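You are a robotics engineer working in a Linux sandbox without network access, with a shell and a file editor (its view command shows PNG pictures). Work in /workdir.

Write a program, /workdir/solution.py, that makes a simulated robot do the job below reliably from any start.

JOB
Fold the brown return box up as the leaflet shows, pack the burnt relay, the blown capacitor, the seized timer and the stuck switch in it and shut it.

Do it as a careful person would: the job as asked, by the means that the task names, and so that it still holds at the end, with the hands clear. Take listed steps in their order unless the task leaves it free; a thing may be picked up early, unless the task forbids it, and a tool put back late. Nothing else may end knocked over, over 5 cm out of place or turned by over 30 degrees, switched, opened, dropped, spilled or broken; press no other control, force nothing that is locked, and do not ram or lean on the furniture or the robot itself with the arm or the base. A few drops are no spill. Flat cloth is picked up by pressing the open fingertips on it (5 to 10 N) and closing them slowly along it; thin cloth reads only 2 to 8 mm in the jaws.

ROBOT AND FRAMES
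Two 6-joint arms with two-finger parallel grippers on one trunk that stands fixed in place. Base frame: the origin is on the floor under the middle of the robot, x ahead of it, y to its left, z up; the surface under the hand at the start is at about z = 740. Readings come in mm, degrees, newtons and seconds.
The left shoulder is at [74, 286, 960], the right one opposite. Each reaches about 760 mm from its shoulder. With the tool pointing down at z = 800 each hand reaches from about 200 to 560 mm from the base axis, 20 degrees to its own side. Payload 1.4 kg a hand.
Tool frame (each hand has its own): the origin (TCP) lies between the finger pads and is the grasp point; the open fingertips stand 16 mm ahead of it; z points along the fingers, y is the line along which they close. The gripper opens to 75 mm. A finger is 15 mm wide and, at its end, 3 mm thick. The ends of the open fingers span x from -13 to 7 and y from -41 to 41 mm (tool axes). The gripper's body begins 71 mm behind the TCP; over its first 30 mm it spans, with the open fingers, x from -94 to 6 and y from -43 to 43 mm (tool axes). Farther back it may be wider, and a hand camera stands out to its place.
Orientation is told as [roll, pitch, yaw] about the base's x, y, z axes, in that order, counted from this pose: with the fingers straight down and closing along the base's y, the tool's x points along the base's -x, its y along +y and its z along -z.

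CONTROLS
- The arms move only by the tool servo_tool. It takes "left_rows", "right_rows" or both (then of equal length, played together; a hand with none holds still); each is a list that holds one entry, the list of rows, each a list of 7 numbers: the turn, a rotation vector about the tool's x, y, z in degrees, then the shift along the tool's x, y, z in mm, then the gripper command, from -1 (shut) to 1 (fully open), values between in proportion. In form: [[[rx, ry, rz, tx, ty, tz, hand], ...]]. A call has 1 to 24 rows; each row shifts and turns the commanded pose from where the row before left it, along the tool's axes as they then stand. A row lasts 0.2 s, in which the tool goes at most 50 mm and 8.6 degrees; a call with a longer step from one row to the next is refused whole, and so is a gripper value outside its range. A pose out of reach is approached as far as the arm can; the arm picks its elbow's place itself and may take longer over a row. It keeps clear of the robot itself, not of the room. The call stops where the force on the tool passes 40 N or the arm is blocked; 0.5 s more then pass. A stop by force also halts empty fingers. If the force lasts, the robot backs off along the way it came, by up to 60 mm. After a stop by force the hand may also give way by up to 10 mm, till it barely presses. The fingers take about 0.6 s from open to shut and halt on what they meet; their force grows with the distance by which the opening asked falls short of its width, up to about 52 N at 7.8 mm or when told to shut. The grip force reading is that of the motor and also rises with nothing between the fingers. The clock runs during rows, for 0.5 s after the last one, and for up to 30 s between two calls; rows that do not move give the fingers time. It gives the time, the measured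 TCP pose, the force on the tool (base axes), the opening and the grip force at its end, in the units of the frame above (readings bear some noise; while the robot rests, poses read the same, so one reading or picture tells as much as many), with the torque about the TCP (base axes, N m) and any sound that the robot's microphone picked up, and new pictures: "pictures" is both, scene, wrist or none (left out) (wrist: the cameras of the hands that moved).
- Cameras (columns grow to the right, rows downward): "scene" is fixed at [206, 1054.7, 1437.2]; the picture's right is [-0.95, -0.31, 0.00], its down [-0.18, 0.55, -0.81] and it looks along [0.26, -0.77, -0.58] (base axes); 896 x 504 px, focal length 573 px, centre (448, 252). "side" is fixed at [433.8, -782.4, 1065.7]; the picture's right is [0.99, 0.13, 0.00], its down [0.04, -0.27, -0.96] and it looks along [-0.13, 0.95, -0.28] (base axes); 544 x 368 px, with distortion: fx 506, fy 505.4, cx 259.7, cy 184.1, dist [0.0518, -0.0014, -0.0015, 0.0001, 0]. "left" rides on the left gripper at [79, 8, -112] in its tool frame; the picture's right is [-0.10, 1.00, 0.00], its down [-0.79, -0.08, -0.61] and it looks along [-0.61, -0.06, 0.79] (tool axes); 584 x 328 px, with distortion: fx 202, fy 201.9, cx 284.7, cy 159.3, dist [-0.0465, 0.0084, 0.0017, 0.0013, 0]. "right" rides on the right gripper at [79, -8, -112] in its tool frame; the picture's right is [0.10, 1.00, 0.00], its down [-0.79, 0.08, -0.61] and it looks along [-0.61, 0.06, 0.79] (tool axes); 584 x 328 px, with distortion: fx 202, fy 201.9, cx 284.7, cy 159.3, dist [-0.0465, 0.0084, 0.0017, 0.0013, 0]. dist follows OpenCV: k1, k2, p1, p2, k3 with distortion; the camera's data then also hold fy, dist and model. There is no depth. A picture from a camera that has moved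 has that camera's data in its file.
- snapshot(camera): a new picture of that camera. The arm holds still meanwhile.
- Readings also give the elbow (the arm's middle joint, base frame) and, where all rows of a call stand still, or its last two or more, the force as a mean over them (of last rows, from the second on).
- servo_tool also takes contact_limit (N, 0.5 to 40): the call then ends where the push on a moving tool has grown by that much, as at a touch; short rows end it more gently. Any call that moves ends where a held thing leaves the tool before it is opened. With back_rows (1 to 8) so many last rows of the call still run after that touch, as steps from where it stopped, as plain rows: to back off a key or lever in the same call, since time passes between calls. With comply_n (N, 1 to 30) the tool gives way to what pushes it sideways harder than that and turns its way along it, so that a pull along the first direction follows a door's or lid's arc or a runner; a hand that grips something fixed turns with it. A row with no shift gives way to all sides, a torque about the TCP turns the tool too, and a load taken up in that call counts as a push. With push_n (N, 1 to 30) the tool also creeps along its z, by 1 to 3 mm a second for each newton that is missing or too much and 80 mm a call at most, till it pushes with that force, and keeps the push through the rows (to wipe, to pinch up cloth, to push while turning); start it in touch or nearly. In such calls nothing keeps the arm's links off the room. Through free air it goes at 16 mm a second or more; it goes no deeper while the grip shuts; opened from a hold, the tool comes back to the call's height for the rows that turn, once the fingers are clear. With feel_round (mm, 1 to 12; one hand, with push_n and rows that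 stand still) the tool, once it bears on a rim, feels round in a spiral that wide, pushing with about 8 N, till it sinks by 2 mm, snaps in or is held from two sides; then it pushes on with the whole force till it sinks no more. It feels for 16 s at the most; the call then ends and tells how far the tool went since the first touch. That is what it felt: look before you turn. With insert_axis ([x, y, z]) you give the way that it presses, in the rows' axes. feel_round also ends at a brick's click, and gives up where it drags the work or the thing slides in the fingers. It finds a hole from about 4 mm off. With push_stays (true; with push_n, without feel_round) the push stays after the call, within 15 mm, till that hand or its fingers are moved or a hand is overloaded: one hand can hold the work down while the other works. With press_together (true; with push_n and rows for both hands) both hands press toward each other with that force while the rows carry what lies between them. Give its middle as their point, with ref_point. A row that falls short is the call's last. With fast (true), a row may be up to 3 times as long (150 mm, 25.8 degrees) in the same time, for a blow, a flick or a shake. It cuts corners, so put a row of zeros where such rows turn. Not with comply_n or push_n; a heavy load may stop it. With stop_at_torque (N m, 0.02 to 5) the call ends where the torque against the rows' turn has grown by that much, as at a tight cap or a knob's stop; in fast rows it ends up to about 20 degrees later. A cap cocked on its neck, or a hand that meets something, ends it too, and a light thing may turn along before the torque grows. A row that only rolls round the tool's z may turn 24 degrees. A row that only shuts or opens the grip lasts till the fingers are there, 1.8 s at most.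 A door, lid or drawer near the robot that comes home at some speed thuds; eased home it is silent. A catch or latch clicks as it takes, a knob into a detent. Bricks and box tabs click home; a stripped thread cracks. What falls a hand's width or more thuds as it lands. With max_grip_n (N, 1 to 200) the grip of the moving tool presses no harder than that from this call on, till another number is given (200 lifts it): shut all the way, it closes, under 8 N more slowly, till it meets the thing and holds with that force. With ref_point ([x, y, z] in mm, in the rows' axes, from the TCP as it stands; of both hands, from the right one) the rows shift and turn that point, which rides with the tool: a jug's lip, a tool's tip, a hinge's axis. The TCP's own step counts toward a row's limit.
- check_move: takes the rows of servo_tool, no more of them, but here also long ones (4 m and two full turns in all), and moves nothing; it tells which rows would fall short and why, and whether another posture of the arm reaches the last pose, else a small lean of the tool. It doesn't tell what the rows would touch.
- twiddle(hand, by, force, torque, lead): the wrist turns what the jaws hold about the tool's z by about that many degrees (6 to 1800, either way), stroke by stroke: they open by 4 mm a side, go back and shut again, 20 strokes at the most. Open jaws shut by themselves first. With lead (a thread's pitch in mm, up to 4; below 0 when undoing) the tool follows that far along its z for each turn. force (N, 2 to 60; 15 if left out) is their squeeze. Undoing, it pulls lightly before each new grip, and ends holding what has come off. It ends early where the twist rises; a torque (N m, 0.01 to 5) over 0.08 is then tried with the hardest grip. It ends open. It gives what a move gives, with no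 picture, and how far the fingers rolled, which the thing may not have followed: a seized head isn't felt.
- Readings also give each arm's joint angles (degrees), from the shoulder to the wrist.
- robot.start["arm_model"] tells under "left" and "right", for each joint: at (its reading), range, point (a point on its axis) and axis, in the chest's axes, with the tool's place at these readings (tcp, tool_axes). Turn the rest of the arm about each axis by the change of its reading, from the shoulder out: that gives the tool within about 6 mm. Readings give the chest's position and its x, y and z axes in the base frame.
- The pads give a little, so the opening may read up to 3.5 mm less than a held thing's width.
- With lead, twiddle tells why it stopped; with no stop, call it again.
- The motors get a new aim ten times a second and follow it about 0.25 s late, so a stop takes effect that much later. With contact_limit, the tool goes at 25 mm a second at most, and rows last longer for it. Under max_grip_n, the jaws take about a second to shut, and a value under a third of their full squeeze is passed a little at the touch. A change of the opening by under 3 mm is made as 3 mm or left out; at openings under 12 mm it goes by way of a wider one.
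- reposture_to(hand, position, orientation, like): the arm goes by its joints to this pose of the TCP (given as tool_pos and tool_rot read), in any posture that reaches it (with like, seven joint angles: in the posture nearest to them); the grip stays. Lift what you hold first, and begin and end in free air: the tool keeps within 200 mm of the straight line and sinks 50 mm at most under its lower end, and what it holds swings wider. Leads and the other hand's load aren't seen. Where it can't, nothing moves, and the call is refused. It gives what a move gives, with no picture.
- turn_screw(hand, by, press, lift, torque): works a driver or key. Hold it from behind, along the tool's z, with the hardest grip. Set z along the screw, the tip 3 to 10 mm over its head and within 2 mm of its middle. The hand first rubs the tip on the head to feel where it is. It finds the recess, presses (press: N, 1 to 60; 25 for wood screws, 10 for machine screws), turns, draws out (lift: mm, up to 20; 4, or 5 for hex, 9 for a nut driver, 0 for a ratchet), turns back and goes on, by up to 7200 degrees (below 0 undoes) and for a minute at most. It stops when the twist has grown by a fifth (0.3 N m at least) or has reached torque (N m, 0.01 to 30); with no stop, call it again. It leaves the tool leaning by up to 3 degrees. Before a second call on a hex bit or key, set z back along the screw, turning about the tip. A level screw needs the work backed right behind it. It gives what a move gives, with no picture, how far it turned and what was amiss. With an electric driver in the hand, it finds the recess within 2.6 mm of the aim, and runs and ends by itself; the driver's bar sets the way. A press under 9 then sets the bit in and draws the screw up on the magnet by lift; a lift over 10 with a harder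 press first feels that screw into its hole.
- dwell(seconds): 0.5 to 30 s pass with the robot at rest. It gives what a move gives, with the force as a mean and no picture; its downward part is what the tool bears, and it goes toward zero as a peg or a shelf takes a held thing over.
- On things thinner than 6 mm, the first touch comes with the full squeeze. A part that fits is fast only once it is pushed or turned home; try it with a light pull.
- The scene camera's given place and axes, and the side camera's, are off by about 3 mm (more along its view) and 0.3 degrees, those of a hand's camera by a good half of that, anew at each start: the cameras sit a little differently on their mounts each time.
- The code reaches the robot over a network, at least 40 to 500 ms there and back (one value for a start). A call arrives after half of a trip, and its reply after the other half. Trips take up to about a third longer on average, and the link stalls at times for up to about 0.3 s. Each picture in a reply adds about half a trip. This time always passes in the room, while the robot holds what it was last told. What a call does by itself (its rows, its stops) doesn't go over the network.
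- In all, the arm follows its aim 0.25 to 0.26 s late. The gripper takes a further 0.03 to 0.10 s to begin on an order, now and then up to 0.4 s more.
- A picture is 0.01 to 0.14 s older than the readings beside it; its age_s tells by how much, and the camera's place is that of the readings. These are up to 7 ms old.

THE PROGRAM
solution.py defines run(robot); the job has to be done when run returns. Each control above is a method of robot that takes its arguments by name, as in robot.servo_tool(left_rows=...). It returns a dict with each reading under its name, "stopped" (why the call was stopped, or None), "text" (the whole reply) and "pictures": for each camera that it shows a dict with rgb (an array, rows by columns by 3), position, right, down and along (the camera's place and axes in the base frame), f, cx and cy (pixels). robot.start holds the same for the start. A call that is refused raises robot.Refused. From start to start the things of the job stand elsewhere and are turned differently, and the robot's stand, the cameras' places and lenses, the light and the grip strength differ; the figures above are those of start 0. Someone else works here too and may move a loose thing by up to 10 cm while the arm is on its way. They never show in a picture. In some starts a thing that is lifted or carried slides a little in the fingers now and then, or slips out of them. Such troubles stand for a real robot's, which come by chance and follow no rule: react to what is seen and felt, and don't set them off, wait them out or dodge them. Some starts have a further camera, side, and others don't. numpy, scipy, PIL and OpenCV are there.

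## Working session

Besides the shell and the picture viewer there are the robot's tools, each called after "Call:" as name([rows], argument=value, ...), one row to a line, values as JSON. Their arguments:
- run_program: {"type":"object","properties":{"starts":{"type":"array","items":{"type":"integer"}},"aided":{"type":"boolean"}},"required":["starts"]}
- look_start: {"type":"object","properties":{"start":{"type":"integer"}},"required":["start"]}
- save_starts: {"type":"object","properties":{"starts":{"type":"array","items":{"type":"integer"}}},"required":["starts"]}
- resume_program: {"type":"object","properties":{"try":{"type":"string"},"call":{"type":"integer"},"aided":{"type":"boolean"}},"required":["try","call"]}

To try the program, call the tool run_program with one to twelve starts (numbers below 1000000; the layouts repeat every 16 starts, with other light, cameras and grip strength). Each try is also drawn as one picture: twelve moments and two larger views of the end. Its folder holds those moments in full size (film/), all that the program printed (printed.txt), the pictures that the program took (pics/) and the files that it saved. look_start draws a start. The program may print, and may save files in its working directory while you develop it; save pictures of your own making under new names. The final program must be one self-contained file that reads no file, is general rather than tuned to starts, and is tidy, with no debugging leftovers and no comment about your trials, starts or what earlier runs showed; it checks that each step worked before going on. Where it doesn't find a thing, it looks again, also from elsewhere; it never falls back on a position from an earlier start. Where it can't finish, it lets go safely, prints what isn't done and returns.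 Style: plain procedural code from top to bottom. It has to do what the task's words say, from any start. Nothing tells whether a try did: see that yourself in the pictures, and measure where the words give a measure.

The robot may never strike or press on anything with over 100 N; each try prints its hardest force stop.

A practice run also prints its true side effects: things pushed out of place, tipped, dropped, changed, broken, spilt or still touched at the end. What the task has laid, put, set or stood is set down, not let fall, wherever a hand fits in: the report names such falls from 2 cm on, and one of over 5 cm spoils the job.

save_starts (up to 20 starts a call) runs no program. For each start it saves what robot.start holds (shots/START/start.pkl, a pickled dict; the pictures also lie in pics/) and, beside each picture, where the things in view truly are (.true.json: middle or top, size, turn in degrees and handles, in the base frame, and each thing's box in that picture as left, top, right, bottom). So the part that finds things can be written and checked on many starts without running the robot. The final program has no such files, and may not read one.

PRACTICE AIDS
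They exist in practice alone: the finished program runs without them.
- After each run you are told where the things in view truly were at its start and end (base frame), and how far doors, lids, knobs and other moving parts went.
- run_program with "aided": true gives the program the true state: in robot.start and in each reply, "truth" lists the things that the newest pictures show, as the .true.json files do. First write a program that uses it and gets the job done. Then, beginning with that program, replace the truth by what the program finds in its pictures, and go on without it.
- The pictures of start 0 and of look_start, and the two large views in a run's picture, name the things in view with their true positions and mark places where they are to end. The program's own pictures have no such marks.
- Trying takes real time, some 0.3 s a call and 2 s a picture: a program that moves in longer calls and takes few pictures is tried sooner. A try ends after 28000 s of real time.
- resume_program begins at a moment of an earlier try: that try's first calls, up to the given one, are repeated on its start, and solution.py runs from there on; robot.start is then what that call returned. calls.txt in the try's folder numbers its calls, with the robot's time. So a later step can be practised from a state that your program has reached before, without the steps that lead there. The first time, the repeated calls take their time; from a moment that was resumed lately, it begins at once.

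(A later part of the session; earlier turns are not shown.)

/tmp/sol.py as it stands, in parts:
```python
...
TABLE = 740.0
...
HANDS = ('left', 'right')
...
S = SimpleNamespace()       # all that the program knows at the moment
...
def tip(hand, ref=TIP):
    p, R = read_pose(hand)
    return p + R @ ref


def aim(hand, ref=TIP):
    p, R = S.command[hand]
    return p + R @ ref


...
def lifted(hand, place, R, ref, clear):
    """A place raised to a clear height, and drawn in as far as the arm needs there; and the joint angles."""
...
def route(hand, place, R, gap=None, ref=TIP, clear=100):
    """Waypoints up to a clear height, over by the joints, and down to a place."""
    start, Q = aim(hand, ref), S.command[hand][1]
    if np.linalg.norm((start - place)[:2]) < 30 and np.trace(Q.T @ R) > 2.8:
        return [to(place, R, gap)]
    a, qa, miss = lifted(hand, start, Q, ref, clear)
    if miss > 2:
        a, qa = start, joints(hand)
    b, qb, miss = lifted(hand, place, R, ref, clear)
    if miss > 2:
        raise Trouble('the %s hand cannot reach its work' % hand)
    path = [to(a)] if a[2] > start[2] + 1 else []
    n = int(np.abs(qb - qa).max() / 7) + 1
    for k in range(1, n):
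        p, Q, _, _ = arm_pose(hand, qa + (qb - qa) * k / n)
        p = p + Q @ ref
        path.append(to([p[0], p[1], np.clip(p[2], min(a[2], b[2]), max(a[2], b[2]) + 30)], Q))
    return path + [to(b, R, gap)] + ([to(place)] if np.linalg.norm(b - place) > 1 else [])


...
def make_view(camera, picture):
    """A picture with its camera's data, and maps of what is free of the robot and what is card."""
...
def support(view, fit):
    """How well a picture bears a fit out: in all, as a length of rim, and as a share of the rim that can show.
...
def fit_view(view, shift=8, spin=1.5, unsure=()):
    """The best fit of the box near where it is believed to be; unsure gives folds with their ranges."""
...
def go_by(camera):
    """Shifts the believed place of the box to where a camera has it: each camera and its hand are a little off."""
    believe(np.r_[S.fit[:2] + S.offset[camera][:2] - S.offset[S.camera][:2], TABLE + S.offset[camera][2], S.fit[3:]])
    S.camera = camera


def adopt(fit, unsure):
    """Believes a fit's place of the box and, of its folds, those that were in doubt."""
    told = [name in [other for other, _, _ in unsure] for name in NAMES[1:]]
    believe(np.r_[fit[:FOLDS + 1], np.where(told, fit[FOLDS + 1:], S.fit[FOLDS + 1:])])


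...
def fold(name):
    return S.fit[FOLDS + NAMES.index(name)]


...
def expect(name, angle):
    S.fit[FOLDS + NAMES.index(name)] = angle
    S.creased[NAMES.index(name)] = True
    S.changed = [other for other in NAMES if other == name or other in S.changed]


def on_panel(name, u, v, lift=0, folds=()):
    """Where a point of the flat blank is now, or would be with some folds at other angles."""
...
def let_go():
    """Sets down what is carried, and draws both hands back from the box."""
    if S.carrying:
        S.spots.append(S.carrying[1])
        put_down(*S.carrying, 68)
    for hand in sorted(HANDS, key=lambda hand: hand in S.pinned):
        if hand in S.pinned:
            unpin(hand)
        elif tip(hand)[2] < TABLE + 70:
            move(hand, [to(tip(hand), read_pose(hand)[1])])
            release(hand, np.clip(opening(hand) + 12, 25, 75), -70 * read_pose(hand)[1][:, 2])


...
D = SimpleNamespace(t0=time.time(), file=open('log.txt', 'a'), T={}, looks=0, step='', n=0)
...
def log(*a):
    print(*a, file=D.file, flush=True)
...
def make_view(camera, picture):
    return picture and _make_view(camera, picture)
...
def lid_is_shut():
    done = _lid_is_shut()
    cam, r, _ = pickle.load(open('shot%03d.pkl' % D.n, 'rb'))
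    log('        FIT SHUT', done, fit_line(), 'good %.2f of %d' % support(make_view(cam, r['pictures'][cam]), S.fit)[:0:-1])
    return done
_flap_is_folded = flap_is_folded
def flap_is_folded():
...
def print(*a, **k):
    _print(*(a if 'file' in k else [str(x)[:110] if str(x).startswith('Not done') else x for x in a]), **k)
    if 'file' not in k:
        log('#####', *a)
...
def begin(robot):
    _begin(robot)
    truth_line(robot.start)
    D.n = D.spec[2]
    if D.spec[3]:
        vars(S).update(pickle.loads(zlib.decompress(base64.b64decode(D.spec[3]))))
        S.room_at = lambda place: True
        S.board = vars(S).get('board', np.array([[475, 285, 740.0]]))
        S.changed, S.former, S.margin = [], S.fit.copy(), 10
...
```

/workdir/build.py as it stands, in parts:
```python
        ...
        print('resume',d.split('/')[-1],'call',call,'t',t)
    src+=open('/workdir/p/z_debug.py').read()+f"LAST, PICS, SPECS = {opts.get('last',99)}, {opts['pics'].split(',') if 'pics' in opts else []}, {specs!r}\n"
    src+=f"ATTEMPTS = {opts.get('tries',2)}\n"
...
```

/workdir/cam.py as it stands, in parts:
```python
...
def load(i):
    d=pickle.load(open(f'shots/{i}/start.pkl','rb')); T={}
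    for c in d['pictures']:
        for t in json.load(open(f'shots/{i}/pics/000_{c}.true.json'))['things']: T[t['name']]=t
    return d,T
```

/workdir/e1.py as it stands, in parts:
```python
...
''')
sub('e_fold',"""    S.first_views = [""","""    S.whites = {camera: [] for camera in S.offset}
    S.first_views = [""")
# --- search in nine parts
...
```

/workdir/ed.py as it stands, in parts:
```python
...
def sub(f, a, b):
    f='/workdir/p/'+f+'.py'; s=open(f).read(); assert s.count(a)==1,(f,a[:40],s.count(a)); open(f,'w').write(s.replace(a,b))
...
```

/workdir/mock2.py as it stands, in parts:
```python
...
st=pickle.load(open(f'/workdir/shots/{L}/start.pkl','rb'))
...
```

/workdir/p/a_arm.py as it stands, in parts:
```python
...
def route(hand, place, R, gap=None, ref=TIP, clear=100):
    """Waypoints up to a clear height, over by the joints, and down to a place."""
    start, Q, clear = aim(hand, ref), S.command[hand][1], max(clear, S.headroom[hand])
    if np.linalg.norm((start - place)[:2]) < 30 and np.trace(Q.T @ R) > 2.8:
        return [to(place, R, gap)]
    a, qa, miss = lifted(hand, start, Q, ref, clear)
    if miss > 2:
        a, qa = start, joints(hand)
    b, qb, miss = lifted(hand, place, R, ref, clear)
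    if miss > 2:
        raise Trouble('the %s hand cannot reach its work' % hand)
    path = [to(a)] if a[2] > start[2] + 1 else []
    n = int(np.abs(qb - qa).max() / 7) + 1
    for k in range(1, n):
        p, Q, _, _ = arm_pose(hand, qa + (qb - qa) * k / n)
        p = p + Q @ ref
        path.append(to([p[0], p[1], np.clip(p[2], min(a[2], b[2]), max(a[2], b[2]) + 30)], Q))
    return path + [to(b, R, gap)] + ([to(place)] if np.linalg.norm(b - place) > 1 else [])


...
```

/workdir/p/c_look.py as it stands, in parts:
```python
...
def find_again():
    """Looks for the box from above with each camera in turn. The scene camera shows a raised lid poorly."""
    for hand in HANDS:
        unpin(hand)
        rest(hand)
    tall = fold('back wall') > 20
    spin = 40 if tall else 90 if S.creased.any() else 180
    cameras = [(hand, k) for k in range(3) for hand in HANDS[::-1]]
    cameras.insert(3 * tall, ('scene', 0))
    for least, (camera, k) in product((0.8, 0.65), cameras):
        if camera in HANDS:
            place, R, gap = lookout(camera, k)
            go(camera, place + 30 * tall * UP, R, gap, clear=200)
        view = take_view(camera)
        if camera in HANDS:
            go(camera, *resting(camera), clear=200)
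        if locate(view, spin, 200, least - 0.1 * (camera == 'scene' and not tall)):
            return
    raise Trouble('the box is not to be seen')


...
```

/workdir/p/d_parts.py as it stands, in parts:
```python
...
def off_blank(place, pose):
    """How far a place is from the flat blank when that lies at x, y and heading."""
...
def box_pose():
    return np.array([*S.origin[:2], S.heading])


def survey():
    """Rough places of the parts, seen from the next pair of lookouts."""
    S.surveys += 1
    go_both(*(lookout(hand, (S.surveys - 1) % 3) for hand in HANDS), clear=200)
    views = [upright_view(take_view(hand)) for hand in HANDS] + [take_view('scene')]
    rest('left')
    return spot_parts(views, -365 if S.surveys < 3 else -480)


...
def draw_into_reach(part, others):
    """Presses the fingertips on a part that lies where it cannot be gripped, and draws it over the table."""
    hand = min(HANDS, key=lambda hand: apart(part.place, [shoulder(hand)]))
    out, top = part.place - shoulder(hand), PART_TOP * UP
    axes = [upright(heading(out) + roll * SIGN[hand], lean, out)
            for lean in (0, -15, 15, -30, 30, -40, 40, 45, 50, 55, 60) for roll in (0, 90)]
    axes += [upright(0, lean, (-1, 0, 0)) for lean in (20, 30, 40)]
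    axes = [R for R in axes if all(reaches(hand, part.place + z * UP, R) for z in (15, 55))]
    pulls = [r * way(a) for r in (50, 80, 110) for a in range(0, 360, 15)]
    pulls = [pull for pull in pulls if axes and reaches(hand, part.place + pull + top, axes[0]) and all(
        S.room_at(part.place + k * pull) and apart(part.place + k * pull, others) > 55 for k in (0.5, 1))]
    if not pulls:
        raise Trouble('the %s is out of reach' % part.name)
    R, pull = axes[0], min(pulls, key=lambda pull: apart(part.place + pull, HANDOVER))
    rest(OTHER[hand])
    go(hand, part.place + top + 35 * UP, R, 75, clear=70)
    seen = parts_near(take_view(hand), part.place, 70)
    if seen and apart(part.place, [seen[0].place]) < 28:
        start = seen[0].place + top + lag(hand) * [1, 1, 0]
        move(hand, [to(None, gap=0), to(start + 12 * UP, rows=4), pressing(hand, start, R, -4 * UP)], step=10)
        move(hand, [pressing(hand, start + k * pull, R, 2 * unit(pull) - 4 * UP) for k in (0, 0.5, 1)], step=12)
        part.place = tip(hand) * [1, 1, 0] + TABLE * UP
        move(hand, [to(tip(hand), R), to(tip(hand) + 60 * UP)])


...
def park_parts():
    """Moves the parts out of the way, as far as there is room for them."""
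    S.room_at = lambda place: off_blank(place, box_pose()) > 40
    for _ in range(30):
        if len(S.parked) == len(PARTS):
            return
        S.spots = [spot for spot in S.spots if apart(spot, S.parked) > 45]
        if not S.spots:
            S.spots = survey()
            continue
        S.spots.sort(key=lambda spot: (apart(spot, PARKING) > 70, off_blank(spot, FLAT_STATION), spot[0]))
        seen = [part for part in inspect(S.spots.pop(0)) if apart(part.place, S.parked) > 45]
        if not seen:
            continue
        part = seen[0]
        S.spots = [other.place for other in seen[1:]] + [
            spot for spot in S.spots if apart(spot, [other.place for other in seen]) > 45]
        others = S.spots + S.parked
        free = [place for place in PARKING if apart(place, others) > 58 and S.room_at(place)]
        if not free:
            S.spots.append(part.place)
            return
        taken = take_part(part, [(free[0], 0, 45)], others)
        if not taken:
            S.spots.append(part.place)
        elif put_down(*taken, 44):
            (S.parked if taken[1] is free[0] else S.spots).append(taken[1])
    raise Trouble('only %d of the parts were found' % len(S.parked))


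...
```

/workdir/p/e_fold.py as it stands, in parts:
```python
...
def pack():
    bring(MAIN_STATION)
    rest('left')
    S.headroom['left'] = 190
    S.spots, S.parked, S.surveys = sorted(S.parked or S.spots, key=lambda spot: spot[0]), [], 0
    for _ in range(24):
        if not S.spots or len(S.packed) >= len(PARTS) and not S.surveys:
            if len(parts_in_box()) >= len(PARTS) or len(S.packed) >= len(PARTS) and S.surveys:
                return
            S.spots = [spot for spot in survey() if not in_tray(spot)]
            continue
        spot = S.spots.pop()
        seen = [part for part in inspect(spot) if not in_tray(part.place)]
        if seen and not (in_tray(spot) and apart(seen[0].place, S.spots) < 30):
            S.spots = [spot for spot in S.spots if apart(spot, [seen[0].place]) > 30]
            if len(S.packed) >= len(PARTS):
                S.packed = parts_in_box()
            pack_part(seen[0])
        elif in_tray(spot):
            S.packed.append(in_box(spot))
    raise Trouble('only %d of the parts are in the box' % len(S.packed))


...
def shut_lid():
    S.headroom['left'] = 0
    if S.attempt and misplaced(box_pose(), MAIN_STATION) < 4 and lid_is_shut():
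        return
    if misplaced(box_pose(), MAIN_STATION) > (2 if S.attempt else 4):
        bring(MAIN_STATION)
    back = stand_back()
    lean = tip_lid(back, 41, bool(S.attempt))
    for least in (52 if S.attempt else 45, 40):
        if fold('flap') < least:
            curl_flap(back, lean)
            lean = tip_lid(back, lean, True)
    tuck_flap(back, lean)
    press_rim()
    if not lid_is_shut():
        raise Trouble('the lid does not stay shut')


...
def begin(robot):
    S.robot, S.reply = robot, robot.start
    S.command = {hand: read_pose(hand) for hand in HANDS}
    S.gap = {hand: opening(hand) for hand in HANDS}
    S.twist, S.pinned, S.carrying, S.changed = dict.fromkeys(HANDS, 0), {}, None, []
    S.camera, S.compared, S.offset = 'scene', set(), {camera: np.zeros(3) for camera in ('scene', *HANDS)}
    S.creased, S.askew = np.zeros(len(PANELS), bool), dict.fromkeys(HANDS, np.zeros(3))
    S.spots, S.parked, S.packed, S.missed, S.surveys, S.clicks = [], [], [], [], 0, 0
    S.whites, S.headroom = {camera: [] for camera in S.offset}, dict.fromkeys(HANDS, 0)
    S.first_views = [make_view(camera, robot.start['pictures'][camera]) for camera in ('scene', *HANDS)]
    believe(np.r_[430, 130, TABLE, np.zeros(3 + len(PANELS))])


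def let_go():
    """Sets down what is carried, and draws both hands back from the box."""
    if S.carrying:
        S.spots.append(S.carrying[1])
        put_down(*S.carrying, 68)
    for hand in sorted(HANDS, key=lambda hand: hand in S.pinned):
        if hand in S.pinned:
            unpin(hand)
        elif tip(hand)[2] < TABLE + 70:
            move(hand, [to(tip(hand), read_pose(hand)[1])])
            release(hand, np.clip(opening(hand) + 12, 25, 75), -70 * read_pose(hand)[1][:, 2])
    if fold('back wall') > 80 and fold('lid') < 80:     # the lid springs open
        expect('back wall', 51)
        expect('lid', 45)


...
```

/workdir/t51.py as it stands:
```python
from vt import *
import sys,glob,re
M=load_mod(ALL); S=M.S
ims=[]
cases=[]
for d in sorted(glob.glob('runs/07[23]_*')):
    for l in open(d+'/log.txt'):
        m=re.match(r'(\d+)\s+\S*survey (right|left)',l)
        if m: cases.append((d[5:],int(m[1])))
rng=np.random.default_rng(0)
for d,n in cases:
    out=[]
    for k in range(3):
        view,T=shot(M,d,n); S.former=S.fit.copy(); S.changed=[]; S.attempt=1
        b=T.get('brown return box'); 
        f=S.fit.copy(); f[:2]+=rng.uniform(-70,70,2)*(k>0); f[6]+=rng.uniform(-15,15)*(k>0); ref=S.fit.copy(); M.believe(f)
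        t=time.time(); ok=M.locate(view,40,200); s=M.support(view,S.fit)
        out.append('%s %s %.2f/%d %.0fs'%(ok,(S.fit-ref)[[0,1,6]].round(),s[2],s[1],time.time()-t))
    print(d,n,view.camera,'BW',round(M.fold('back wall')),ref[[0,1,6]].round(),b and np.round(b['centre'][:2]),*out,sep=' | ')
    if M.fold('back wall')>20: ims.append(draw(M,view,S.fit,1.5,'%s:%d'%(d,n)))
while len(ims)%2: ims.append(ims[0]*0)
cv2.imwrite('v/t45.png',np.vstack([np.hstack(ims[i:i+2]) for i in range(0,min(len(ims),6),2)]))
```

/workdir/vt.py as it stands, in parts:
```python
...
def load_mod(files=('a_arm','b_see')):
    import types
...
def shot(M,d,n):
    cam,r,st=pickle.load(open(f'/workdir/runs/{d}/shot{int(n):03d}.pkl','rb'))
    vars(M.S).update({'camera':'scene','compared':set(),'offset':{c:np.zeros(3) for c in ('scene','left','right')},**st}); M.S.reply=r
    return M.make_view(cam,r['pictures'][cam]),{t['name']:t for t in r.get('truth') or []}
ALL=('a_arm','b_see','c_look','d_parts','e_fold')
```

```bash
cd /workdir; cat > e2.py <<'E'
from ed import *
import re
s=open('p/d_parts.py').read()
s=s.replace("    S.room_at = lambda place: off_blank(place, box_pose()) > 40\n","").replace("S.room_at(","room_at(")
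s=s.replace('''def survey():''','''def room_at(place):
    return off_blank(place, box_pose()) > 40


def survey():''')
open('p/d_parts.py','w').write(s)
sub('a_arm','''    start, Q, clear = aim(hand, ref), S.command[hand][1], max(clear, S.headroom[hand])
''','''    start, Q = aim(hand, ref), S.command[hand][1]
''')
sub('a_arm','''    a, qa, miss = lifted(hand, start, Q, ref, clear)
''','''    if hand == 'left' and fold('back wall') > 25 and min(start[1], place[1]) < 120:
        clear = max(clear, 190)     # over the raised lid
    a, qa, miss = lifted(hand, start, Q, ref, clear)
''')
sub('e_fold',"""    S.whites, S.headroom = {camera: [] for camera in S.offset}, dict.fromkeys(HANDS, 0)
""","""    S.whites = {camera: [] for camera in S.offset}
""")
sub('e_fold',"    S.headroom['left'] = 190\n","")
sub('e_fold',"    S.headroom['left'] = 0\n","")
sub('c_look',"product((0.8, 0.65), cameras)","product((0.8, 0.65) if tall else [0.65], cameras)")
sub('c_look',"least - 0.1 * (camera == 'scene' and not tall)","least")
sub('e_fold','''        elif tip(hand)[2] < TABLE + 70:
''','''        elif tip(hand)[2] < TABLE + 85:
''')
sub('e_fold','''    if fold('back wall') > 80 and fold('lid') < 80:     # the lid springs open
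        expect('back wall', 51)
        expect('lid', 45)
''','''            if fold('back wall') > 80:      # the lid springs open
                expect('back wall', 51)
                expect('lid', 45)
''')
s=open('p/z_debug.py').read()
a=s.index("    cam, r, _ = pickle.load(open('shot%03d.pkl' % D.n, 'rb'))\n    view = make_view(cam"); b=s.index("    return done\ndef spot_parts")
s=s[:a]+"    log('        FIT FLAP', done)\n"+s[b:]
s=s.replace("        S.room_at = lambda place: True\n","")
open('p/z_debug.py','w').write(s)
s=open('vt.py').read()
s=s.replace("vars(M.S).update({'camera':'scene',","vars(M.S).update({'whites':{c:[] for c in ('scene','left','right')},'attempt':0,'former':st['fit'],'camera':'scene',")
open('vt.py','w').write(s)
E
python3 e2.py; python3 build.py out=/tmp/sol.py; for L in 0 5 10 14; do python3 mock2.py $L soft | cut -c1-200; done; python3 t51.py
cat > t53.py <<'E'
from vt import *
import sys,glob,re
M=load_mod(ALL); S=M.S
for d in sorted(glob.glob('runs/073_*')):
    for l in open(d+'/log.txt'):
        m=re.match(r'(\d+)\s+\S*tip_lid>look',l)
        if m:
            view,T=shot(M,d[5:],int(m[1])); t={k[17:]:round(t['now']) for k,t in T.items() if k[17:] in('back wall','lid','lid flap')}
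            out=[]
            for uns in ([('lid',38,84),('flap',0,76)],[('lid',38,84)],[('lid',38,84),('back wall',82,90)]):
                view,T=shot(M,d[5:],int(m[1]))
                M.expect('flap',t.get('lid flap',50)); M.expect('back wall',89 if len(uns)>1 and uns[1][0]=='back wall' else 90); M.expect('lid',66)
                M.go_by('right'); fit=M.fit_view(view,8,1.5,uns); M.adopt(fit,uns); s=M.support(view,fit)
                p=M.on_panel('flap',0,311.7)
                out.append('%s %s %.2f'%([round(M.fold(k)) for k in M.LID_FOLDS],p[1:].round(),s[2]))
            print(d[-3:],m[1],[t.get(k) for k in ('back wall','lid','lid flap')],*out,sep=' | ')
E
python3 t53.py
```

```text
2215 lines
layout 0 [341. 112.   4.] 4
   MOCK 371 ['slide', 'rest', 'go', 'move', 'play'] left 1 (0, 'e0 body233 board316', array([35., 59., 33., 73., 86., 34.]), array([467., -27., 905.]))
The box is folded, packed and shut.
0:0/0s 1:0/112s 2:58/54s 3:84/54s 4:110/114s 5:170/91s 6:218/30s 7:233/29s 8:248/29s 9:263/29s 10:278/109s 11:332/14s 12:341/56s 13:370/59s 14:400/42s 15:421/21s 16:431/84s 17:482/52s  real 16
time 982.3000000000019 calls 509 pics 95 pushes 1
layout 5 [414. 271. 143.] 4
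   MOCK 437 ['slide', 'rest', 'go', 'move', 'play'] left 1 (0, 'e0 body233 board362', array([35., 59., 33., 73., 86., 34.]), array([467., -27., 905.]))
The box is folded, packed and shut.
0:0/0s 1:0/232s 2:112/54s 3:138/53s 4:164/114s 5:224/113s 6:284/30s 7:299/30s 8:314/29s 9:329/29s 10:344/109s 11:398/14s 12:407/56s 13:436/59s 14:466/42s 15:487/21s 16:497/84s 17:548/52s  real 27
time 1124.9000000000026 calls 575 pics 111 pushes 10
layout 10 [404. 145.  14.] 4
   MOCK 380 ['slide', 'rest', 'go', 'move', 'play'] left 1 (0, 'e0 body233 board382', array([35., 59., 33., 73., 86., 34.]), array([467., -27., 905.]))
The box is folded, packed and shut.
0:0/0s 1:0/106s 2:55/54s 3:81/53s 4:107/115s 5:167/115s 6:227/30s 7:242/29s 8:257/29s 9:272/29s 10:287/111s 11:341/14s 12:350/56s 13:379/59s 14:409/42s 15:430/21s 16:440/84s 17:491/52s  real 17
time 1001.1000000000021 calls 518 pics 95 pushes 2
layout 14 [396. 243.   9.] 4
   MOCK 227 ['carry_out', 'fold_ear', 'swing_ear', 'move', 'play'] left 1 (5, 'e5 body80 board423', array([ 42.,  29., 116.,  33.,  91., 118.]), array([311.,  26., 787.]))
   MOCK 228 ['fold_ear', 'swing_ear', 'release', 'move', 'play'] left 4 (5, 'e5 body80 board423', array([ 42.,  29., 116.,  33.,  91., 118.]), array([311.,  26., 787.]))
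   MOCK 358 ['slide', 'rest', 'go', 'move', 'play'] left 1 (0, 'e0 body233 board450', array([35., 59., 33., 73., 86., 34.]), array([467., -27., 905.]))
The box is folded, packed and shut.
0:0/0s 1:0/103s 2:51/55s 3:77/54s 4:103/113s 5:163/81s 6:205/30s 7:220/29s 8:235/29s 9:250/29s 10:265/109s 11:319/14s 12:328/56s 13:357/59s 14:387/42s 15:408/21s 16:418/88s 17:469/52s  real 18
time 967.100000000002 calls 496 pics 93 pushes 1
072_start198 | 50 | left | BW | 0 | [316. 264. -19.] | [305. 265.] | True [-17.  -2.   2.] 0.96/100 0s | True [-16.  -2.   2.] 0.96/100 0s | True [-14.   0.  -1.] 0.97/101 0s
072_start198 | 51 | right | BW | 0 | [316. 264. -19.] | [305. 265.] | True [-72.  -5.   9.] 0.93/102 5s | True [-64.  -4.   8.] 0.93/101 4s | True [-42.  -2.   5.] 0.93/101 4s
073_start200 | 396 | left | BW | 39 | [ 392. -159.   89.] | [ 393. -159.] | True [17. 17.  1.] 0.71/66 2s | True [20. 15.  2.] 0.71/65 1s | True [13. 15.  0.] 0.71/66 2s
073_start200 | 397 | right | BW | 39 | [ 392. -159.   89.] | [ 393. -159.] | True [-4.  5.  0.] 0.94/104 4s | True [-5.  6.  0.] 0.93/107 4s | True [-4.  7.  1.] 0.94/103 6s
073_start204 | 447 | left | BW | 32 | [ 393. -168.   87.] | [ 394. -167.] | True [-16.   4.  -4.] 0.79/80 1s | True [-11.   6.  -3.] 0.79/80 1s | True [-18.   4.  -4.] 0.80/80 2s
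073_start204 | 448 | right | BW | 32 | [ 393. -168.   87.] | [ 394. -167.] | True [-3.  7.  1.] 0.96/105 5s | True [ -3. 105.  -2.] 0.53/75 8s | True [-4. 78. -2.] 0.59/75 8s
193 | 458 | [90, 64, 43] | [90, 65, 45] [-256.  844.] 0.92 | [90, 66, 43] [-257.  844.] 0.93 | [88, 66, 43] [-254.  849.] 0.92
193 | 466 | [86, 67, 56] | [90, 68, 57] [-267.  834.] 0.93 | [90, 68, 56] [-267.  834.] 0.92 | [84, 70, 56] [-259.  845.] 0.94
200 | 436 | [90, 58, 49] | [90, 60, 51] [-240.  855.] 0.88 | [90, 61, 49] [-242.  855.] 0.89 | [87, 62, 49] [-237.  859.] 0.87
200 | 438 | [90, 65, 49] | [90, 67, 50] [-247.  834.] 0.92 | [90, 67, 49] [-247.  834.] 0.91 | [87, 68, 49] [-243.  839.] 0.93
202 | 433 | [90, 66, 50] | [90, 67, 51] [-276.  837.] 1.00 | [90, 67, 50] [-276.  837.] 0.98 | [89, 67, 50] [-275.  838.] 0.98
204 | 471 | [90, 64, 52] | [90, 66, 55] [-264.  839.] 0.90 | [90, 66, 52] [-264.  840.] 0.89 | [88, 67, 52] [-262.  843.] 0.90
205 | 416 | [90, 66, 45] | [90, 71, 42] [-278.  824.] 0.96 | [90, 71, 45] [-277.  823.] 0.94 | [85, 73, 45] [-270.  833.] 0.91
205 | 418 | [90, 63, 45] | [90, 65, 48] [-268.  843.] 0.91 | [90, 65, 45] [-269.  843.] 0.91 | [87, 67, 45] [-265.  847.] 0.90
206 | 505 | [90, 64, 45] | [90, 65, 48] [-262.  842.] 0.87 | [90, 65, 45] [-263.  844.] 0.86 | [89, 65, 45] [-261.  845.] 0.86
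206 | 527 | [90, 71, 45] | [90, 70, 48] [-267.  827.] 0.93 | [90, 70, 45] [-268.  828.] 0.93 | [91, 70, 45] [-269.  825.] 0.93
206 | 529 | [90, 70, 45] | [90, 69, 46] [-267.  830.] 0.88 | [90, 70, 45] [-267.  829.] 0.88 | [91, 70, 45] [-268.  827.] 0.88
206 | 531 | [89, 67, 45] | [90, 68, 48] [-265.  836.] 0.90 | [90, 68, 45] [-266.  837.] 0.91 | [87, 69, 45] [-262.  842.] 0.91
206 | 539 | [84, 66, 56] | [90, 64, 62] [-269.  841.] 0.87 | [90, 64, 56] [-271.  843.] 0.87 | [81, 68, 56] [-259.  855.] 0.87
208 | 482 | [91, 56, None] | [90, 60, 65] [-241.  853.] 0.75 | [90, 60, 50] [-244.  860.] 0.76 | [86, 61, 50] [-237.  868.] 0.76
208 | 484 | [91, 63, 69] | [90, 65, 71] [-250.  840.] 0.85 | [90, 65, 69] [-251.  838.] 0.82 | [88, 66, 69] [-248.  844.] 0.86
211 | 437 | [90, 70, 42] | [90, 70, 42] [-256.  838.] 0.97 | [90, 70, 42] [-256.  838.] 0.97 | [91, 70, 42] [-256.  836.] 0.97
211 | 439 | [90, 66, 42] | [90, 68, 45] [-252.  842.] 0.91 | [90, 68, 42] [-253.  843.] 0.91 | [88, 69, 42] [-249.  848.] 0.91
211 | 447 | [84, 68, 56] | [90, 62, 63] [-245.  849.] 0.88 | [90, 63, 56] [-248.  849.] 0.88 | [85, 65, 56] [-241.  858.] 0.88
212 | 503 | [90, 70, 53] | [90, 72, 52] [-252.  834.] 0.95 | [90, 72, 53] [-252.  833.] 0.95 | [88, 72, 53] [-250.  835.] 0.95
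212 | 505 | [90, 66, 53] | [90, 69, 52] [-252.  840.] 0.96 | [90, 70, 53] [-254.  836.] 0.94 | [86, 70, 53] [-248.  847.] 0.95
212 | 507 | [88, 64, 53] | [90, 66, 52] [-249.  851.] 0.94 | [90, 66, 53] [-249.  851.] 0.94 | [85, 67, 53] [-242.  860.] 0.94
217 | 493 | [90, 52, None] | [90, 54, 54] [-222.  878.] 0.83 | [90, 54, 50] [-223.  880.] 0.82 | [87, 56, 50] [-217.  883.] 0.81
217 | 495 | [91, 61, 55] | [90, 62, 55] [-237.  856.] 0.85 | [90, 62, 55] [-237.  856.] 0.85 | [88, 63, 55] [-234.  859.] 0.85
219 | 473 | [91, 65, 52] | [90, 67, 56] [-268.  835.] 0.90 | [90, 66, 52] [-269.  837.] 0.92 | [88, 68, 52] [-266.  840.] 0.91
223 | 538 | [90, 66, 51] | [90, 68, 53] [-256.  833.] 0.88 | [90, 68, 51] [-257.  834.] 0.89 | [87, 69, 51] [-254.  836.] 0.86
```

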